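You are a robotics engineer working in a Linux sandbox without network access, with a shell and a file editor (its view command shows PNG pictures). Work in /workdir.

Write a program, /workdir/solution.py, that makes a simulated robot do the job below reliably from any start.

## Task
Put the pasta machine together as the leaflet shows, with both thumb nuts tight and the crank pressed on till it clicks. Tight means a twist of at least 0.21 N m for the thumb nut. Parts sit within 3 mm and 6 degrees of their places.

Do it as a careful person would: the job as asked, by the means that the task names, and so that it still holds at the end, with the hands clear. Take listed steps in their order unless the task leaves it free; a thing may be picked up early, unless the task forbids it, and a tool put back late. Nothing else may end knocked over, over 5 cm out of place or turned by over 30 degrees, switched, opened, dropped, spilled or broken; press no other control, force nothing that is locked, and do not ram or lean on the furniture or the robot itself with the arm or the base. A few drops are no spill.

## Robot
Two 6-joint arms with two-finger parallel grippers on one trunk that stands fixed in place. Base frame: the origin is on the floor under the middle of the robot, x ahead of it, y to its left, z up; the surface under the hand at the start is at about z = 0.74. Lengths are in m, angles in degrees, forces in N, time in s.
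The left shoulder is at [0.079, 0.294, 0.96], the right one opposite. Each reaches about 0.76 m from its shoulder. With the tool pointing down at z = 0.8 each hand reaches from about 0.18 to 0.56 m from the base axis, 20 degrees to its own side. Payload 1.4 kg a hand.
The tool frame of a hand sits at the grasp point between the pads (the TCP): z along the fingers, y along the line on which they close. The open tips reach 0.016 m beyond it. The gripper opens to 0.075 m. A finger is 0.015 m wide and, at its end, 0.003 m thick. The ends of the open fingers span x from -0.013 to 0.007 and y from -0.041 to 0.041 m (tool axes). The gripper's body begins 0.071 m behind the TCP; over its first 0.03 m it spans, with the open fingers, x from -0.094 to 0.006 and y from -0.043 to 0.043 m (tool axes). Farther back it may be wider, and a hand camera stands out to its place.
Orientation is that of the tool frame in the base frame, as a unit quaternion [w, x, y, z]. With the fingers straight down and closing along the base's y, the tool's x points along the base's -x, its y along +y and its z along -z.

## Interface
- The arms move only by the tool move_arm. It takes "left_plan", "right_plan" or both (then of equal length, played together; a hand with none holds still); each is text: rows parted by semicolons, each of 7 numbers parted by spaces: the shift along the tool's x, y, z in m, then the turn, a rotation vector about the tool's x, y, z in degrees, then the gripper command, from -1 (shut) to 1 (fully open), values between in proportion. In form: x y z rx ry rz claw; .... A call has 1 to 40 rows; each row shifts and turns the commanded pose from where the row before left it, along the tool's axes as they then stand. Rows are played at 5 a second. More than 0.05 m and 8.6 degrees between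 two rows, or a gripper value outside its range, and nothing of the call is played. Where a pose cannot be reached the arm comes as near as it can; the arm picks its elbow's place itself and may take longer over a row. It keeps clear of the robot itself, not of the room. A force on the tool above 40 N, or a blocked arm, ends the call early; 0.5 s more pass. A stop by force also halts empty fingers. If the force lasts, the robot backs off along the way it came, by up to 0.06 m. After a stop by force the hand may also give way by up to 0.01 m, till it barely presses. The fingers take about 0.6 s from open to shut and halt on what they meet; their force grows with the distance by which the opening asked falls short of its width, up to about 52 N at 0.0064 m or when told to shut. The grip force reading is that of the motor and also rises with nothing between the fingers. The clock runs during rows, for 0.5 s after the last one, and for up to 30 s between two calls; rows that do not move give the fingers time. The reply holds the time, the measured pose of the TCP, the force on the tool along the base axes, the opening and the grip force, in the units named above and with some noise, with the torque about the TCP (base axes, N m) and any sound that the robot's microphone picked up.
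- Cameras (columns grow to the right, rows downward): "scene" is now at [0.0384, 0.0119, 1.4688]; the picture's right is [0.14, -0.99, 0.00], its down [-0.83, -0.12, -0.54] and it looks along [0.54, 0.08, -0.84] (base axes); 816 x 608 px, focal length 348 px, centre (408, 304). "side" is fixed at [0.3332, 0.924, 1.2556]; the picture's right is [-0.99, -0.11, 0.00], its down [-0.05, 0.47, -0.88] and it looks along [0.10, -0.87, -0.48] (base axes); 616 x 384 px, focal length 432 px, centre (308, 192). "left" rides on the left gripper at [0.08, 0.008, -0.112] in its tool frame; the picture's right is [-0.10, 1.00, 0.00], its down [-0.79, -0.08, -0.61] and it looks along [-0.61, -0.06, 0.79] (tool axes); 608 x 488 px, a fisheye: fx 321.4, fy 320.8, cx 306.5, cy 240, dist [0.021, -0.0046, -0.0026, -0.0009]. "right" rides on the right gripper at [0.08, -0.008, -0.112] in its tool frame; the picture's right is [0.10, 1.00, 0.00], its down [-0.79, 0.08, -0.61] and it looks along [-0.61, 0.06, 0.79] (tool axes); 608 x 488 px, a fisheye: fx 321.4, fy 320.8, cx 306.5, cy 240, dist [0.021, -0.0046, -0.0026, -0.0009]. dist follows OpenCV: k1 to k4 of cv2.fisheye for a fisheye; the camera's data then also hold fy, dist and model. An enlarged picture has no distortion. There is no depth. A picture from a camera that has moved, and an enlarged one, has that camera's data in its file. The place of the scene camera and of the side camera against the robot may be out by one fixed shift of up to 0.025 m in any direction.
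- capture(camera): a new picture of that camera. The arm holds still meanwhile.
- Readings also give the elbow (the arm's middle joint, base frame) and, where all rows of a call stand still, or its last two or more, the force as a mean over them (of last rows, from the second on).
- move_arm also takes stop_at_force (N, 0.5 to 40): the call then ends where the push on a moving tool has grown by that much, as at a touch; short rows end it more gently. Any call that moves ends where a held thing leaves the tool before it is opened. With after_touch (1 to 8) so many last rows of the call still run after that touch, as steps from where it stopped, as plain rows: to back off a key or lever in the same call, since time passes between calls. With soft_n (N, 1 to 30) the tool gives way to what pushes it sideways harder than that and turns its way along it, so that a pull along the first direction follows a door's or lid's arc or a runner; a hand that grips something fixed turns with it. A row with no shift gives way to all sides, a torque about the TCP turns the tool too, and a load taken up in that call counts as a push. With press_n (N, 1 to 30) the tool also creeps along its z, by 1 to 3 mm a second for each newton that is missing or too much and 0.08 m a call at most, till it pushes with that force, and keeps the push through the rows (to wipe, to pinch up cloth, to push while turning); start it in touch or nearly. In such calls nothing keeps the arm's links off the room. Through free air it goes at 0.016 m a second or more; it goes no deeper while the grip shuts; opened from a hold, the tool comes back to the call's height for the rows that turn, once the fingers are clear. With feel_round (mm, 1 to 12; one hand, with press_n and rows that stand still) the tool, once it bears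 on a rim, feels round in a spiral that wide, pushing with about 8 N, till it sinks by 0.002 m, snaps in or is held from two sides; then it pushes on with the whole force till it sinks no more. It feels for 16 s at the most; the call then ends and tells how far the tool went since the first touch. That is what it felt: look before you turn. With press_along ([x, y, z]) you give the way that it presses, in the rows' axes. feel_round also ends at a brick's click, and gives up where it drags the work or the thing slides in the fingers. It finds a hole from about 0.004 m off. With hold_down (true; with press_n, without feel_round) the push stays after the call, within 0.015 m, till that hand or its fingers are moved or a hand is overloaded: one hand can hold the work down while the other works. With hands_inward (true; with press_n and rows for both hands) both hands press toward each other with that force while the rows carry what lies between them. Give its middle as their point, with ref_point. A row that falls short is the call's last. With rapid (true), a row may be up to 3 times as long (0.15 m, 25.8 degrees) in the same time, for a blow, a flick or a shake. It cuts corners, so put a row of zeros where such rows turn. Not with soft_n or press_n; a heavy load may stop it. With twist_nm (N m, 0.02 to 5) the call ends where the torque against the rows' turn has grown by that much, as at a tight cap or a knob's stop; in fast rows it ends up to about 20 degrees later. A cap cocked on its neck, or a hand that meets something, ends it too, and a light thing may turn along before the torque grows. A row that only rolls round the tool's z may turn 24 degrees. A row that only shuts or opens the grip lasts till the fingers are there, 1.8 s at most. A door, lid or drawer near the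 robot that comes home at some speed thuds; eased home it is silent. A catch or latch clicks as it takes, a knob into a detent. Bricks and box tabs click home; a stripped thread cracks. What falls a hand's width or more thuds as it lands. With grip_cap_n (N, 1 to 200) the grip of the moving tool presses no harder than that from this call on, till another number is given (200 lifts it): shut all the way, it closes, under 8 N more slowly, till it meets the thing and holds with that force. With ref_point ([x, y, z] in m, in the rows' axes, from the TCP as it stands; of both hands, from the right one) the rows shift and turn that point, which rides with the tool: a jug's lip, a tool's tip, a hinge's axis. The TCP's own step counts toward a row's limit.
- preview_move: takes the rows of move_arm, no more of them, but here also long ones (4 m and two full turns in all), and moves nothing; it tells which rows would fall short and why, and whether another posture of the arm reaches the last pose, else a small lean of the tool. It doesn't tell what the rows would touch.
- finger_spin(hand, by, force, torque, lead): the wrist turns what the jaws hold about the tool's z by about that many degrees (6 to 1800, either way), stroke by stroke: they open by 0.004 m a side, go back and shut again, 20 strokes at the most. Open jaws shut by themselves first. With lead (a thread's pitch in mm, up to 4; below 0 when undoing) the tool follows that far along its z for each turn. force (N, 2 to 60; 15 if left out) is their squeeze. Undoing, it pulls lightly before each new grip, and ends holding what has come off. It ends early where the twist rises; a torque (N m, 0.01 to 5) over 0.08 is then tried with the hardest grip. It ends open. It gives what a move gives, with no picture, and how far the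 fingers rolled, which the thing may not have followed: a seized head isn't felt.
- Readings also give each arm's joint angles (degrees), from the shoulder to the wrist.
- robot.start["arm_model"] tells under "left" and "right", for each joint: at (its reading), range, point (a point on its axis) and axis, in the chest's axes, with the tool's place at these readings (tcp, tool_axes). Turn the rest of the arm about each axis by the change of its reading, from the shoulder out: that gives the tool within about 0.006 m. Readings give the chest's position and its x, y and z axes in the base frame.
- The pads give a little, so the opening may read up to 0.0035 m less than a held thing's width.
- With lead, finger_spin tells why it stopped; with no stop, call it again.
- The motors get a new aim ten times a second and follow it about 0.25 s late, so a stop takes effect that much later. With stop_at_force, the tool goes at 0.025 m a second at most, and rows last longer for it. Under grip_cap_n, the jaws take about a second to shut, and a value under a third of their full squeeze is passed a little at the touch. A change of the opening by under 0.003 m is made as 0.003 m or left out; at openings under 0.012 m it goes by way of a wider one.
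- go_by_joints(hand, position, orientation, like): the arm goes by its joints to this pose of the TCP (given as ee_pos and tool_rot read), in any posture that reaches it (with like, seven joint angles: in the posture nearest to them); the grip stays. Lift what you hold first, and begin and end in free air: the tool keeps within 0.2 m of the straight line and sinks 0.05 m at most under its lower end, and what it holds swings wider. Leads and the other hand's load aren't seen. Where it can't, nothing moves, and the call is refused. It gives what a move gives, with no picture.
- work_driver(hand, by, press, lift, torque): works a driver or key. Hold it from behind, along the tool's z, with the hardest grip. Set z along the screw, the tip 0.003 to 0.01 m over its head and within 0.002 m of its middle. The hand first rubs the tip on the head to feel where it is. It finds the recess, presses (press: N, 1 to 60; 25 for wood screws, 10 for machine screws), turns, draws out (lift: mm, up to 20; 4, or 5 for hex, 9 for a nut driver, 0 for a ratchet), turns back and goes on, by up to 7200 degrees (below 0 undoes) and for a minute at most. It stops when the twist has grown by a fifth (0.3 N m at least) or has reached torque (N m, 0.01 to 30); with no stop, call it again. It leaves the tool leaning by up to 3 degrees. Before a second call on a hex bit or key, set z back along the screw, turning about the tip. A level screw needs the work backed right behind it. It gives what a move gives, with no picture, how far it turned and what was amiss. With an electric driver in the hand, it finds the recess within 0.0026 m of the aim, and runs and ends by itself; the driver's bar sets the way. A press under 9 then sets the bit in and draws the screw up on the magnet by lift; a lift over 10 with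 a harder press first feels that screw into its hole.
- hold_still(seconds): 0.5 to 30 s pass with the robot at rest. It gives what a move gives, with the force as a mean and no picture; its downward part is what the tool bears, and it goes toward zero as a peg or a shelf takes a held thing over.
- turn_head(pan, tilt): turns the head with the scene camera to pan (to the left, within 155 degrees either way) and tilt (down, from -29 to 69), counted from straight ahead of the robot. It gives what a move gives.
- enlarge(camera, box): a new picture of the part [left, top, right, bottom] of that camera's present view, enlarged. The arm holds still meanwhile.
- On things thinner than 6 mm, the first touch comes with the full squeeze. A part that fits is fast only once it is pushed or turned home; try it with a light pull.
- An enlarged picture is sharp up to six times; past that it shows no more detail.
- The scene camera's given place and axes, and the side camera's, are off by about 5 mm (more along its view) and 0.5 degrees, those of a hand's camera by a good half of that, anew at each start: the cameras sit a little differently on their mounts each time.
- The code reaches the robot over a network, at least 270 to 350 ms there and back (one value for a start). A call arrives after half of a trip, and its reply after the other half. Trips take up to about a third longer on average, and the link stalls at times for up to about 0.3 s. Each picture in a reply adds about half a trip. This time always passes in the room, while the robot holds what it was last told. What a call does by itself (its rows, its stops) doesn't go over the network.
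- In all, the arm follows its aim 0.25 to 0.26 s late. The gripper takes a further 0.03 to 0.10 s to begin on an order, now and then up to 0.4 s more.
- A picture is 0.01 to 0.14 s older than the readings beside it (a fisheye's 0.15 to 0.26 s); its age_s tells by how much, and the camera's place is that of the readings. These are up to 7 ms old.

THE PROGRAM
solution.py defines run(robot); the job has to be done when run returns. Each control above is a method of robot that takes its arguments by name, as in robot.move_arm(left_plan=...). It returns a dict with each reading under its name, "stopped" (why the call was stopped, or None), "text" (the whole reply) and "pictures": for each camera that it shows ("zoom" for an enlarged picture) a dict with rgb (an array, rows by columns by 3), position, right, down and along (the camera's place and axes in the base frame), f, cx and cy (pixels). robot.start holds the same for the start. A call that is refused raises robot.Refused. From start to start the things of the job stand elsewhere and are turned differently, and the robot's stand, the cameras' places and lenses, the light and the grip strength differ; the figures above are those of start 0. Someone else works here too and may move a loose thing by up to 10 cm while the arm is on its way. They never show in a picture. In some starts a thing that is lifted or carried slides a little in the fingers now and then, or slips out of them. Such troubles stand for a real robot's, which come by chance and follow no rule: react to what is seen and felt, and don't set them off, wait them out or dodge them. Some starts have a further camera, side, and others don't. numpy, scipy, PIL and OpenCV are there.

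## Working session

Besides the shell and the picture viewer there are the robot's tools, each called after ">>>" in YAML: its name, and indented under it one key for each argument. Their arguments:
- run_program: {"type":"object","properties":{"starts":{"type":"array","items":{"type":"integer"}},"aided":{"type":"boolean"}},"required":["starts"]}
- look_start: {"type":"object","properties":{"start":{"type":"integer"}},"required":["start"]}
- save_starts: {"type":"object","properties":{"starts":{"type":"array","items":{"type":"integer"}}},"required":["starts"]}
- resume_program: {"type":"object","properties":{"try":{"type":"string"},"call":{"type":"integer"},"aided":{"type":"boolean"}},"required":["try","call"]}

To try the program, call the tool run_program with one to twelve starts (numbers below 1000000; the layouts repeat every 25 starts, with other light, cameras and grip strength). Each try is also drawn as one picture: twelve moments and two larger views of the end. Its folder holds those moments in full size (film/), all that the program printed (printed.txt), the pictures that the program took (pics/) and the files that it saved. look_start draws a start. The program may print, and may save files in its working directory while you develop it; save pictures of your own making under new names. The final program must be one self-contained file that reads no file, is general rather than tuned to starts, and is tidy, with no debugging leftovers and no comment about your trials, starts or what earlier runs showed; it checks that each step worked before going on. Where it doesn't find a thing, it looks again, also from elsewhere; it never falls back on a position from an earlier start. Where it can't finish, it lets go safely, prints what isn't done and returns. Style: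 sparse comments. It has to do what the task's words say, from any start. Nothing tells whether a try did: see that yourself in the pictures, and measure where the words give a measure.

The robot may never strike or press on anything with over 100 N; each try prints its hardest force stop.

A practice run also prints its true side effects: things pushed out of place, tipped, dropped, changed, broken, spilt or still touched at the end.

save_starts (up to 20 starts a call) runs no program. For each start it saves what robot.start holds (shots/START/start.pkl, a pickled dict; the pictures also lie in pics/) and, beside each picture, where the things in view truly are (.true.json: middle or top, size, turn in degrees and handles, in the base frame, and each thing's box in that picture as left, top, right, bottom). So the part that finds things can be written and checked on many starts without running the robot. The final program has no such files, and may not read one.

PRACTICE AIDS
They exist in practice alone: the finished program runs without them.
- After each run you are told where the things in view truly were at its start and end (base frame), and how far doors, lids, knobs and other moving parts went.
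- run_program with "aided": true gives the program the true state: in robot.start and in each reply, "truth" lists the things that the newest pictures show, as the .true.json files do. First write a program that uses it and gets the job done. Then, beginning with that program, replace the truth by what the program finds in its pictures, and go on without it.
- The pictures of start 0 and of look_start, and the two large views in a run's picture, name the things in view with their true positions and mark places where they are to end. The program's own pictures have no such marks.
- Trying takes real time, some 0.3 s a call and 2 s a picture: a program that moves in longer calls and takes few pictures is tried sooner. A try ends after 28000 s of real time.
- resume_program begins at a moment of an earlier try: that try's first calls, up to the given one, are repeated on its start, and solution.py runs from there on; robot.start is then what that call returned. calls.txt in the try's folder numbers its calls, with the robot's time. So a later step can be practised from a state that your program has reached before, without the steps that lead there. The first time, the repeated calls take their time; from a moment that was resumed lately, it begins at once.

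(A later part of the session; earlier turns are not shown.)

View /workdir/tmp/m.png

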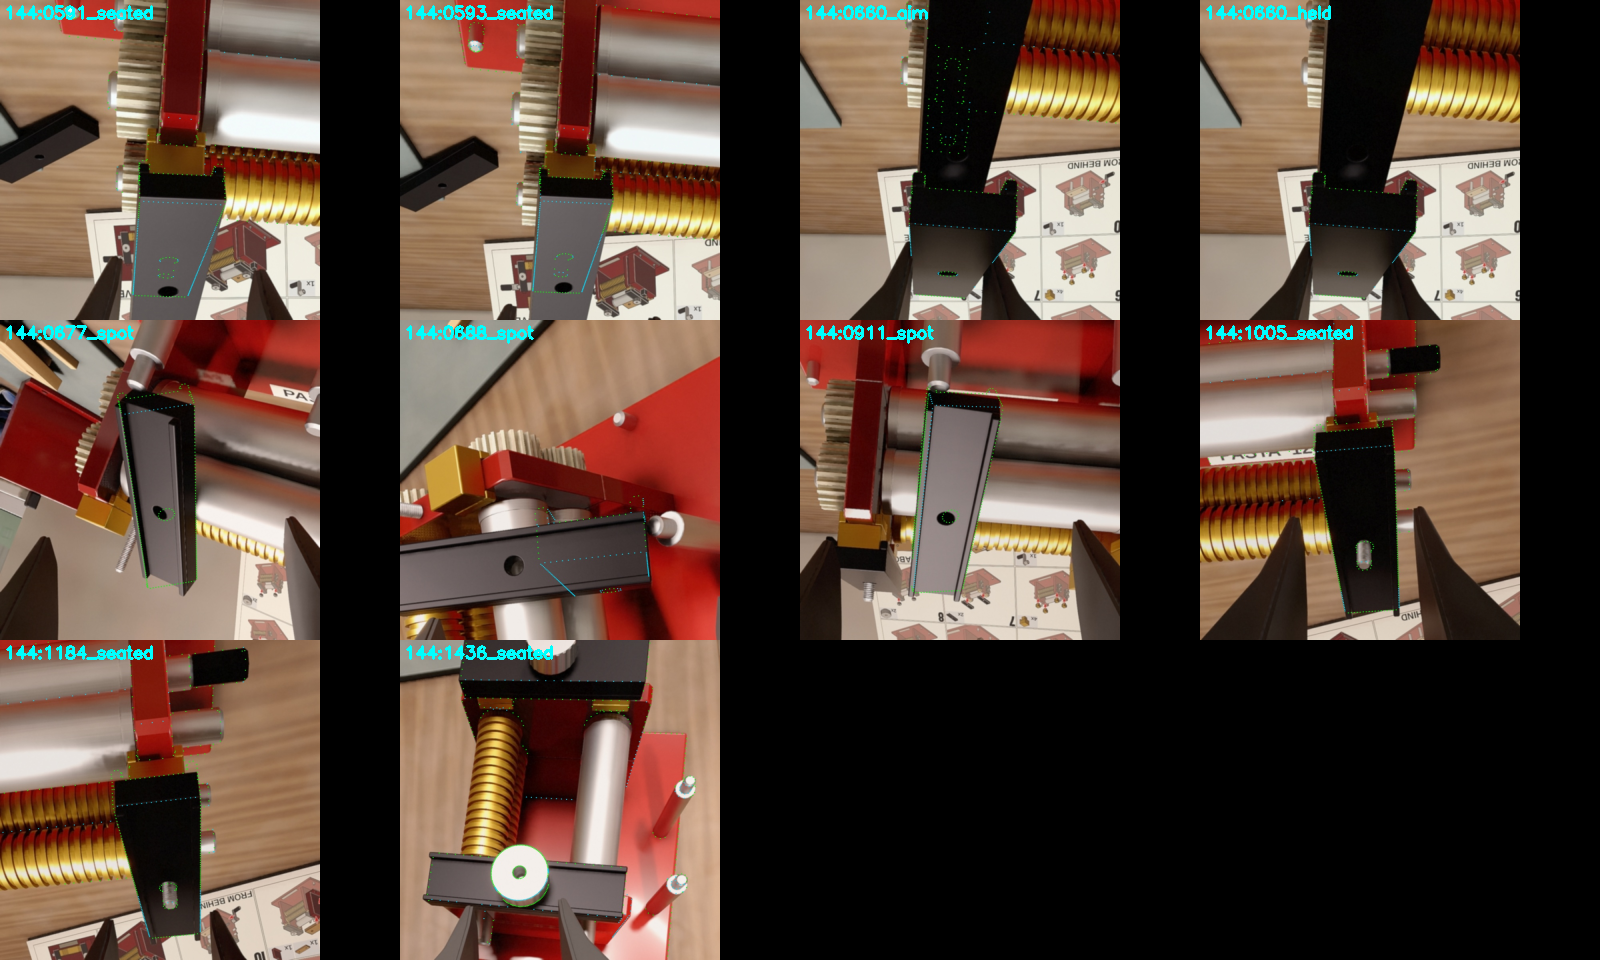

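```bash
cd /workdir/dev; rm -f ../tmp/m.png; python3 see.py 045_start144 "558,568,578,587" 3 560 6; cat ../src/20_vision.py | sed -n 120,290p
```

```text
def trace(bodies, eye, rays):
    """What rays meet first among bodies, each given as (shape, pose)."""
    depth, normal = np.full(len(rays), np.inf), np.zeros_like(rays)
    material, owner = np.full(len(rays), OTHER), np.full(len(rays), -1)
    for index, (shape, M) in enumerate(bodies):
        t, n, m = shape.cast(apply(inv(M), eye), rays @ M[:3, :3])
        nearer = t < depth
        depth[nearer], normal[nearer], material[nearer], owner[nearer] = t[nearer], n[nearer], m[nearer], index
    return depth, normal, material, owner


Outline = namedtuple("Outline", "points pixels normals materials weights")


def outline(view, shape, M, others=(), step=5):
    """The visible edges of a shape at pose M, with the material on either side of each."""
    eye, scale = view.pose[:3, 3], view.scale(apply(M, shape.middle))
    points, tangents = shape.edges(apply(inv(M), eye), np.clip(step / scale, shape.size / 70, shape.size / 12))
    seen = apply(M, points)
    pixels = view.pixels(seen)
    along = view.pixels(apply(M, points + 1e-4 * tangents)) - pixels
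    length = np.linalg.norm(along, axis=1) / (1e-4 * scale)
    keep = view.shows(pixels) & (length > 0.2)
    points, pixels, distance = points[keep], pixels[keep], np.linalg.norm(seen[keep] - eye, axis=1)
    normals = unit(along[keep] @ [[0, 1], [-1, 0]])
    reach = normals * ((0.6 * MM + shape.size / 300) * view.focal[0] / distance)[:, None]
    found = trace([(shape, M), *others], eye, view.rays(np.vstack([pixels - reach, pixels + reach])))
    depth, normal, material, owner = (a.reshape(2, len(points), *a.shape[1:]) for a in found)
    behind = np.minimum(depth - distance, 1)
    own = (owner == 0) & (np.abs(behind) < 7 * MM)
    contrast = material[0] != material[1]
    crease = (np.abs((normal[0] * normal[1]).sum(1)) < 0.8) | (np.abs(behind[0] - behind[1]) > 7 * MM)
    weights = np.minimum(length[keep], 1) * np.where(contrast, 1, np.where(material[0] == BLACK, 0.15 + 0.25 * view.glare, 0.5))
    keep = own.any(0) & (own | (behind > -2 * MM)).all(0) & (contrast | crease)
    return Outline(points[keep], pixels[keep], normals[keep], material.T[keep], weights[keep])


# ---------------------------------------------------------------- fitting shapes to pictures

def peaks(profiles):
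    a, b, c = profiles[:, :-2], profiles[:, 1:-1], profiles[:, 2:]
    peak = (b > a) & (b >= c)
    return peak, np.where(peak, 0.5 * (a - c) / np.minimum(a - 2 * b + c, -1e-6), 0)


def sides(line):
    """For each telling material, the outline points that border it, and on which side it lies."""
    for material in COLOURED:
        sign = np.diff((line.materials == material).astype(int), axis=1)[:, 0]
        rows = np.flatnonzero(sign * (line.materials.min(1) == material))
        if len(rows):
            yield material, rows, sign[rows]


def edge_candidates(view, line, reach):
    """Offsets along each outline point's normal at which an edge lies, and how well each suits."""
    steps = np.arange(-reach - 3, reach + 4)
    pixels = line.pixels[:, None] + steps[None, :, None] * line.normals[:, None]
    aside = 1.5 * (line.normals @ [[0, -1], [1, 0]])[:, None]
    left, middle, right = (view.colours(pixels + k * aside) for k in (-1, 0, 1))
    colours = (left + middle + right) / 3
    slope = np.linalg.norm(colours[:, 3:-1] - colours[:, 1:-3], axis=2)
    across = np.linalg.norm(right - left, axis=2)[:, 3:-3] / 1.5
    peak, offsets = peaks(slope)
    power = slope[:, 1:-1] ** 2
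    faintest = 3 * view.noise * np.clip(colours[:, 3:-3].mean(2) / 90, 0.45, 1)
    suits = peak * power / (power + faintest ** 2) * (power / (power + across ** 2 + 1e-6)) ** 2
    for material, rows, sign in sides(line):
        like = likeness(colours[rows] / view.white, material)
        rise = sign[:, None] * (like[:, 4:] + like[:, 3:-1] - like[:, 1:-3] - like[:, :-4]) / 2
        peak, finer = peaks(rise)
        rise = rise[:, 1:-1]
        untinted = 0.7 if view.glare and material in SHINY else 0.35
        plain, tinted = suits[rows] * np.clip(untinted + 0.9 * rise, 0.1, 1), 0.7 * peak * np.maximum(rise, 0) ** 2
        tinted *= cv2.dilate(plain, np.ones((1, 5), np.uint8)) < 0.6
        suits[rows], offsets[rows] = np.maximum(plain, tinted), np.where(tinted > plain, finer, offsets[rows])
    return steps[3:-3] + offsets, suits


def nudged(M, middle, step):
    centre, R = apply(M, middle), expm(step[3:])
    return pose(R, centre + step[:3] - R @ centre) @ M


Fit = namedtuple("Fit", "pose support length all_round")


def fit(view, shape, M, spread, others=(), blur=2 * MM, finest=0.2 * MM, anchor=None):
    """Draws a shape onto the picture's edges; spread (3 x mm, 3 x degrees) says how far it may lie from anchor."""
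    anchor = M if anchor is None else anchor
    prior = np.diag((np.array(spread) * ([MM] * 3 + [np.pi / 180] * 3)) ** -2.0)
    scale = view.scale(apply(M, shape.middle))
    finest = max(finest, shape.roughness, 0.9 / scale)
    stages = np.geomspace(max(blur, finest), finest, 2 + int(1.5 * np.log2(max(blur / finest, 1))))
    for width in stages:
        level = max(0, int(np.log2(width * scale / 1.2)))
        small, sigma = view.halved(level), width * scale / 2 ** level
        line = outline(small, shape, M, others)
        if len(line.points) < 8:
            return Fit(M, 0.0, 0.0, 0.0)
        offsets, suits = edge_candidates(small, line, int(3 * sigma) + 2)
        J = np.stack([((small.pixels(apply(nudged(M, shape.middle, 1e-5 * e), line.points)) - line.pixels)
                       * line.normals).sum(1) / 1e-5 for e in np.eye(6)], 1)
        away = np.r_[apply(M, shape.middle) - apply(anchor, shape.middle), logm(M @ inv(anchor))]
        step = np.zeros(6)
        for _ in range(6):
            shares = suits * np.exp(-0.5 * ((offsets - (J @ step)[:, None]) / sigma) ** 2)
            total = shares.sum(1)
            weights = 0.3 * line.weights * total / (total + 0.15) / sigma ** 2
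            information = J.T @ (J * weights[:, None])
            aims = (shares * offsets).sum(1) / (total + 1e-9)
            step = np.linalg.solve(information + prior, J.T @ (weights * aims) - prior @ away)
        M = nudged(M, shape.middle, step)
    evened = line.weights / ((line.normals @ line.normals.T) ** 8 @ line.weights)
    support, all_round = (float(np.average(shares.max(1), weights=weights)) for weights in (line.weights, evened))
    return Fit(M, support, line.weights.sum(), all_round)


def slide(view, shape, M, reach, others=(), grain=None):
    """The best place for a shape within reach of M, by shifts in the picture alone, and its score."""
    centre = apply(M, shape.middle)
    small = view.halved(int(round(np.log2((grain or min(shape.size / 45, shape.girth / 12)) * view.scale(centre)))))
    line = outline(small, shape, M, others, step=2.5)
    if len(line.points) < 8:
        return M, 0.0
    n = int(reach * small.scale(centre)) + 1
    moves = np.mgrid[-n:n + 1, -n:n + 1].reshape(2, -1).T
    moves = moves[np.hypot(*moves.T) <= n]
    height, width = small.image.shape[:2]

    def under(layer, pixels, first=0):
        x, y = np.round(pixels).astype(np.int32).T
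        index = (first * height + y) * width + x
        return layer.take(index[None] + (moves[:, 1] * width + moves[:, 0])[:, None], mode="clip")

    bins = np.round(np.arctan2(line.normals[:, 1], line.normals[:, 0]) * 8 / np.pi).astype(np.int32) % 8
    suits = under(small.ridges(), line.pixels, bins)
    for material, rows, sign in sides(line):
        inward = 1.4 * sign[:, None] * line.normals[rows]
        rise = np.subtract(*(under(small.like(material), line.pixels[rows] + k * inward) for k in (1, -1)))
        suits[:, rows] = np.maximum(suits[:, rows] * np.clip(0.35 + 0.9 * rise, 0.1, 1), 0.8 * rise)
    scores = suits @ line.weights / line.weights.sum()
    ray = small.rays(small.pixels(centre) + moves[scores.argmax()])[0]
    eye = view.pose[:3, 3]
    return shift(eye + ray * norm(centre - eye) - centre) @ M, float(scores.max())


def refine(view, shape, M, spread, others=(), reach=8 * MM, blur=1.5 * MM, enough=0.0):
    """Fits a shape from where it is expected and from nearby; until the support is enough, from more starts."""
    random, scale = np.random.default_rng(1), np.array(spread) * ([MM] * 3 + [np.pi / 180] * 3)

    def worth(found):
        away = np.r_[apply(found.pose, shape.middle) - apply(M, shape.middle), logm(found.pose @ inv(M))]
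        return (found.support - 0.2) * found.length / np.sqrt(usual) - 0.03 * min(norm(away / scale), 7) ** 2

    fits = [fit(view, shape, start, spread, others, blur, anchor=M) for start in (M, slide(view, shape, M, reach, others)[0])]
    usual = max(8, *(found.length for found in fits))
    best = max(fits, key=worth)
    for i in range(36):
        if best.support >= enough:
            break
        start = nudged((M, best.pose)[i % 2], shape.middle, scale * random.normal(size=6))
        start = slide(view, shape, start, reach, others)[0]
        best = max(best, fit(view, shape, start, spread, others, 2 * blur, anchor=M), key=worth)
    return best
```

View /workdir/tmp/m.png

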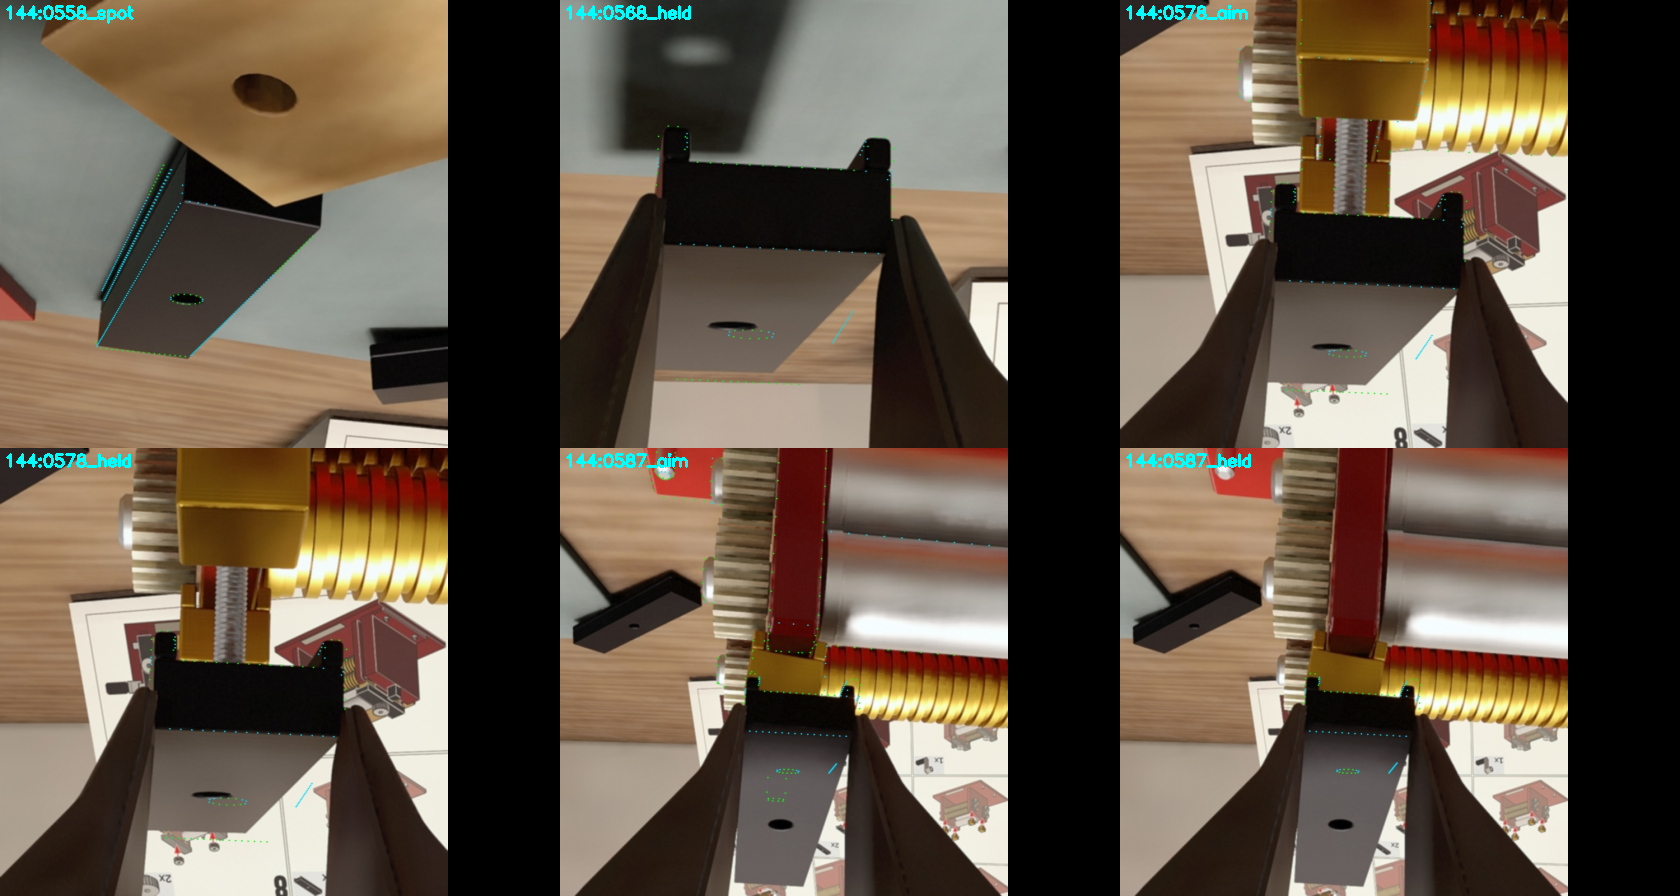

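```bash
cd /workdir; ls; wc -l src/*.py
```

```text
data
dev
pics
py
runs
shots
solution.py
src
start0
tmp
   102 src/00_math.py
   196 src/10_shape.py
   117 src/15_parts.py
   286 src/20_vision.py
   228 src/25_search.py
    71 src/30_kin.py
    70 src/35_hand.py
   230 src/40_arm.py
   258 src/50_scene.py
    92 src/60_grips.py
   284 src/65_plan.py
   130 src/67_stand.py
   229 src/70_moves.py
   302 src/75_hands.py
   359 src/80_fit.py
   173 src/90_job.py
  3127 total
```

```bash
cd /workdir; cat src/70_moves.py
```

```text
# ---------------------------------------------------------------- getting about


def detours():
    """Changes to the joint angles at both ends of a way: first plain rises, then random swerves."""
    rise, random = np.array([0, -1, 0, 1, 0, 0]), np.random.default_rng(0)
    for heights in sorted(itertools.product((0, 4, 9, 15, 23, 33), repeat=2), key=lambda r: sum(r) + max(r) / 9):
        yield np.outer(heights, rise)
    for size in np.linspace(5, 30, 120):
        yield size * (random.random((2, 1)) * rise + 0.5 * random.normal(size=(2, 6)))


class Mover:
    """Both arms in the scene: free ways, parking, and calibration on the frame."""

    def __init__(self, robot):
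        self.link, self.scene = Link(robot), Scene()
        self.arms = [Arm(self.link, "left"), Arm(self.link, "right")]
        self.pan = robot.start["head pan, tilt"][0]

    def surroundings(self, arm, place, others=(), **spacing):
        held = [arm.load.part] if arm.load else []
        return np.vstack([self.scene.points(place, *held, **spacing), gather(others, place, 0, 1.2), [(0, 0, 9)]])

    def rooms(self, arm, path, points, openings=None):
        """How far the forearm, the hand and its load keep from things along a path."""
        tools, frames, tree, openings = arm.tool_at(path), arm.chain(path), cKDTree(points), sorted(openings or arm.openings())
        room = np.min([tree.query((frames[i] @ np.r_[centre, 1])[:, :3])[0] - r for i, centre, r in BULGES], 0)
        points = points[np.all(np.abs(points - tools[:, :3, 3].mean(0)) < np.ptp(tools[:, :3, 3], axis=0) + 0.25, axis=1)]
        room = np.minimum(room, clearance(tools, *openings, points))
        lowest = extremes(tools, openings[1])[..., 2].min(1)
        if arm.load:
            shape, poses = arm.load.part.kind.shape, tools @ arm.load.pose
            for i, M in enumerate(poses):
                near = points[np.linalg.norm(points - apply(M, shape.middle), axis=1) < shape.size / 2 + 0.03]
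                room[i] = min(room[i], shape.distance(apply(inv(M), near)).min(initial=1))
                lowest[i] = min(lowest[i], apply(M, shape.skin(10 * MM))[:, 2].min())
        return np.minimum(room, lowest - MAT_Z)

    def leeway(self, arm, T, way, points, openings=None):
        """Postures along a straight way from a tool pose, as far as the arm reaches and comes no nearer to things."""
        path, margins = arm.solve(np.array([shift(way * t) @ T for t in np.linspace(0, 1, int(norm(way) / 0.01) + 2)]))
        rooms = self.rooms(arm, path, points, openings)
        good = (margins > min(2, margins[0] - 0.3)) & (rooms > np.minimum(np.maximum.accumulate(rooms), 6 * MM) - 2.5 * MM)
        count = max(np.cumprod(good & (margins > 0.6)).sum(), 1)
        return path[:count], rooms[:count]

    def backed(self, arm, T, way, opening):
        """The posture for a tool pose that is moved along a way as far as may be."""
        arm.joints(T)
        return self.leeway(arm, T, way, self.surroundings(arm, T[:3, 3]), [opening] * 2)[0][-1]

    def withdraw(self, arm, way, within=8 * MM):
        path = self.leeway(arm, arm.pose, way, self.surroundings(arm, arm.pose[:3, 3]), [arm.opening] * 2)[0]
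        arm.run(path[1:] if len(path) > 1 else [arm.q], within)

    def way_out(self, arm, q, wanted, others, openings=None):
        """A straight way from a posture to where the hand has room, and the room at both its ends."""
        T = arm.tool_at(q)
        points = self.surroundings(arm, T[:3, 3], others, far=0.45)
        best, rooms = q[None], self.rooms(arm, q[None], points, openings)
        sideways = spin(2, np.arange(0, 360, 45))[:, :3, 0]
        for way in unit([Z, -T[:3, 2], Z - T[:3, 2], *(sideways + 1.5 * Z), *(sideways + 0.2 * Z)]):
            if rooms[-1] > wanted - 3 * MM:
                break
            path, found = self.leeway(arm, T, 0.12 * way, points, openings)
            end = np.minimum(found, wanted).argmax() + 1
            if found[end - 1] > rooms[-1] + 2 * MM:
                best, rooms = path[:end], found[:end]
        return best, rooms[0], rooms[-1]

    def move(self, arm, goal, within, others=()):
        """Goes by joints: straight out of and into tight places, and raised as far as it takes to pass over things."""
        wanted, best = 0.024 if arm.calibrated else 0.028, (-np.inf, None)
        out, _, leaving = self.way_out(arm, arm.q, wanted, others)
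        back, there, arriving = self.way_out(arm, goal, wanted, others, arm.openings()[1:] * 2)
        if there < 0:
            raise Trouble(f"no room for the {arm.name} arm")
        ends, points = np.array([out[-1], back[-1]]), self.surroundings(arm, arm.base, others, near=0, far=1.2)
        for number, changes in enumerate(detours()):
            swerves = [np.clip(q + change, arm.low + 3, arm.high - 3) for q, change in zip(ends, changes) if change.any()]
            knots = np.array([ends[0], *swerves, ends[1]])
            if arm.margin(knots).min() < min(1, *arm.margin(ends)):
                continue
            path = np.vstack([np.linspace(a, b, int(np.abs((b - a) * [3, 3, 2, 1.2, 1, 1]).max() / 6) + 2)[1:]
                              for a, b in zip(knots, knots[1:])])
            offs = np.linalg.norm(arm.tool_at(path)[:, None, :3, 3] - arm.tool_at(ends)[:, :3, 3], axis=2)
            needed = np.minimum(wanted, (np.array([leaving, arriving]) - 3 * MM + 0.15 * offs).min(1))
            spare = (self.rooms(arm, path, points) - needed).min()
            best = max(best, (spare, swerves), key=lambda entry: entry[0])
            if best[0] > (0 if number < 35 else -3 * MM):
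                break
        note("way", arm.name, len(out), leaving / MM, len(back), there / MM, arriving / MM, best[0] / MM, len(best[1]))  #dev
        if best[0] < -0.01:
            raise Trouble(f"no free way for the {arm.name} arm")
        corners = [*out[1:][-1:], *(q for knot in best[1] for q in (knot, knot))]
        arm.run([*out[1:], *corners, back[-1]], within if len(back) == 1 else max(within, 6 * MM))
        if len(back) > 1:
            arm.run(back[-2::-1], within)

    def travel(self, arm, goal, within=6 * MM):
        for other in self.arms:
            if other is not arm:
                self.park(other)
        self.move(arm, goal, within)

    def park(self, arm, bearing=95, fold=(0, 12, 76)):
        goal = np.clip([self.pan + (bearing if arm.name == "left" else -bearing), *fold, 0, 0], arm.low + 6, arm.high - 6)
        if np.abs(goal - arm.q).max() > 8:
            self.move(arm, goal, 0.03)

    def overview(self, take):
        """A picture from the head, and the arms in it; an arm that hides the mats is moved and painted out."""
        for arm in self.arms:
            self.park(arm)
        picture, shown = take(), []
        view = View(picture)
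        centre = np.mean(self.scene.mats, 0)[:3, 3] if self.scene.mats else view.on_plane(view.centre, MAT_Z)[0]
        grid = np.stack(np.meshgrid(np.linspace(-0.17, 0.17, 12), np.linspace(-0.46, 0.46, 30), [0]), -1).reshape(-1, 3)
        eye = view.pose[:3, 3]
        rays = unit(centre + apply(turn(Z, self.pan), grid) - eye)
        for arm in self.arms:
            if np.mean(trace(arm.bodies(), eye, rays)[3] >= 0) < 0.08:
                shown += arm.bodies()
                continue
            hidden = covered(view, arm.bodies()) > 0
            self.park(arm, -60, (27, -25, 72))
            second = take()["rgb"]
            hidden &= covered(view, arm.bodies()) == 0
            gain = np.median(((picture["rgb"][::8, ::8] + 1.0) / (second[::8, ::8] + 1.0)).reshape(-1, 3), 0)
            picture = {**picture, "rgb": np.where(hidden[..., None], np.uint8(np.clip(second * gain, 0, 255)), picture["rgb"])}
        return picture, shown

    def survey(self):
        if self.scene.frame is None:
            self.find_bench()
        corners = np.c_[np.tile(self.scene.region, (2, 1)), np.repeat([TABLE_Z, TABLE_Z + 0.1], 4)]
        picture, arms = self.overview(lambda: stitch(self.link, corners))
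        self.scene.read(View(picture, self.scene.white), arms)

    def locate_frame(self):
        scene = self.scene
        for arm in self.arms:
            self.park(arm)
        view = View(self.link.picture("scene"), scene.white).placed(scene.eye)
        pixels = view.pixels(padded(FRAME, scene.frame, 0.06))
        box = np.clip([*pixels.min(0), *pixels.max(0)], 0, np.tile(view.image.shape[1::-1], 2))
        view = View(self.link.picture("scene", box), scene.white).placed(scene.eye)
        scene.sight_frame(view)
        show("located", view, [(FRAME, scene.frame)], [], scene.frame[:2, 3] / MM, heading(scene.frame[:3, 0]))  #dev

    def find_bench(self):
        first, tilt = self.link.reading["head pan, tilt"]
        for pan in (0, 0, -20, 20, -45, 45):
            if pan:
                self.link.call("turn_head", pan=first + pan, tilt=tilt)
            self.pan, self.scene = first + pan, Scene()
            if self.scene.find_bench(self.overview(lambda: self.link.picture("scene"))[0]):
                self.pan = heading(self.scene.bench[:3, 0])
                return
        raise Trouble("the frame and the mats were not found")

    def views(self, arm, middle, count):
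        """Postures, as unlike each other as may be, from which the hand's camera sees a point."""
        random, n = np.random.default_rng(len(self.scene.failures + self.scene.phantoms)), 6000
        toward = unit(np.c_[random.uniform(-1.3, 1.3, (n, 2)), -np.ones(n)])
        distances = random.uniform(0.23, 0.42, n)
        right = unit(np.cross(random.normal(size=(n, 3)), toward))
        cameras = np.tile(np.eye(4), (n, 1, 1))
        cameras[:, :3] = np.stack([right, np.cross(toward, right), toward, middle - toward * distances[:, None]], -1)
        tools = cameras @ spin(0, random.uniform(-28, -12, n)) @ spin(1, random.uniform(-15, 15, n)) @ inv(arm.mount)
        q, margins = arm.solve(tools)
        good = (margins > 12) & (extremes(tools, FULL_GAP)[..., 2].min(1) > TABLE_Z + 0.21) & (lean_of(tools) < 60)
        good[good] = clearance(tools[good], FULL_GAP, FULL_GAP, gather(self.scene.fixtures, middle, 0, 0.6)) > 0.025
        q, chosen = q[good], []
        near = np.exp(-8 * distances[good])
        for _ in range(min(count, len(q))):
            apart = [np.linalg.norm((q - other) * [2, 1.5, 1.5, 1, 1.3, 0.6], axis=1) for other in chosen]
            chosen.append(q[np.argmax(near * (np.min(apart, 0) if apart else 1 / (9 + lean_of(tools[good]))))])
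        return chosen[:1] + sorted(chosen[1:], key=lambda q: q[5])

    def vantage(self, points, needs):
        """Takes a hand to where its camera best sees some points; gives the arm, and which of them it sees."""
        middle = np.average(points, 0, needs)
        for arm in sorted(self.arms, key=lambda arm: norm(arm.base - middle)):
            postures = self.views(arm, middle, 12)
            if postures:
                seen = [in_sight(self.scene.bodies(), arm.camera_at(q)[:3, 3], points) for q in postures]
                best = int(np.argmax(seen @ needs * np.r_[1.1, np.ones(len(seen) - 1)]))
                arm.claw = 1.0
                self.travel(arm, postures[best], 0.02)
                return arm, seen[best]
        return None, np.ones(len(points), bool)

    def sight(self, arm, view, hand, reach):
        """The frame's pose as a picture from the hand shows it."""
        scene = self.scene
        others = [hand, *(part.body for part in scene.parts if norm(part.middle - scene.frame[:3, 3]) < 0.3)]
        spread = np.repeat([reach / MM, reach / MM / 5], 3)
        found = refine(view, FRAME, scene.frame, spread, others, reach, max(reach / 9, 1.5 * MM))
        return fit(view, FRAME, found.pose, spread, others, MM, anchor=scene.frame) if reach > 0.012 else found

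    def calibrate(self, arm):
        scene, sights, arm.errors = self.scene, [], np.zeros(15)
        arm.tints = arm.tints or [scene.white / scene.white[1]]
        for q in self.views(arm, apply(scene.frame, FRAME.middle), 8):
            self.travel(arm, q, 0.02)
            self.link.call("hold_still", seconds=0.5)
            view, hand = arm.look(apply(scene.frame, FRAME.corners))
            found = self.sight(arm, view, hand, 0.045 if len(sights) < 4 else 0.015)
            show("cal", view, [(FRAME, found.pose)], [hand], found.support, gap(found.pose, scene.frame))  #dev
            if found.support > 0.4:
                sights.append((arm.q, inv(view.pose) @ found.pose))
                misses = arm.calibrate(sights, FRAME, scene.frame)
        arm.calibrated = len(sights) >= 5 and np.median(np.linalg.norm(misses, axis=1)) < 4
        note("calibrated", arm.name, len(sights), arm.errors[:3] / MM, arm.errors[3:9], arm.errors[9:] / MM, sights and np.linalg.norm(misses, axis=1))  #dev
        if not arm.calibrated:
            scene.failures.append(arm.pose)
            raise Trouble(f"the {arm.name} hand's camera does not agree with the head's")

    def balance(self, arm, view, others):
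        """Sets a picture's white by the mats in it, and keeps their tint for the hand's other pictures."""
        size = view.image.shape[1::-1]
        pixels = np.stack(np.meshgrid(*(np.linspace(8, n - 8, 24) for n in size)), -1).reshape(-1, 2)
        seen = view.shows(pixels) & (self.scene.floor(view.on_plane(pixels, MAT_Z), 0.012) > TABLE_Z)
        seen &= trace(others, view.pose[:3, 3], view.rays(pixels))[3] < 0
        if seen.sum() > 100:
            view.white = np.median(view.colours(pixels[seen]), 0) + 1
            arm.tints.append(view.white / view.white[1])
```

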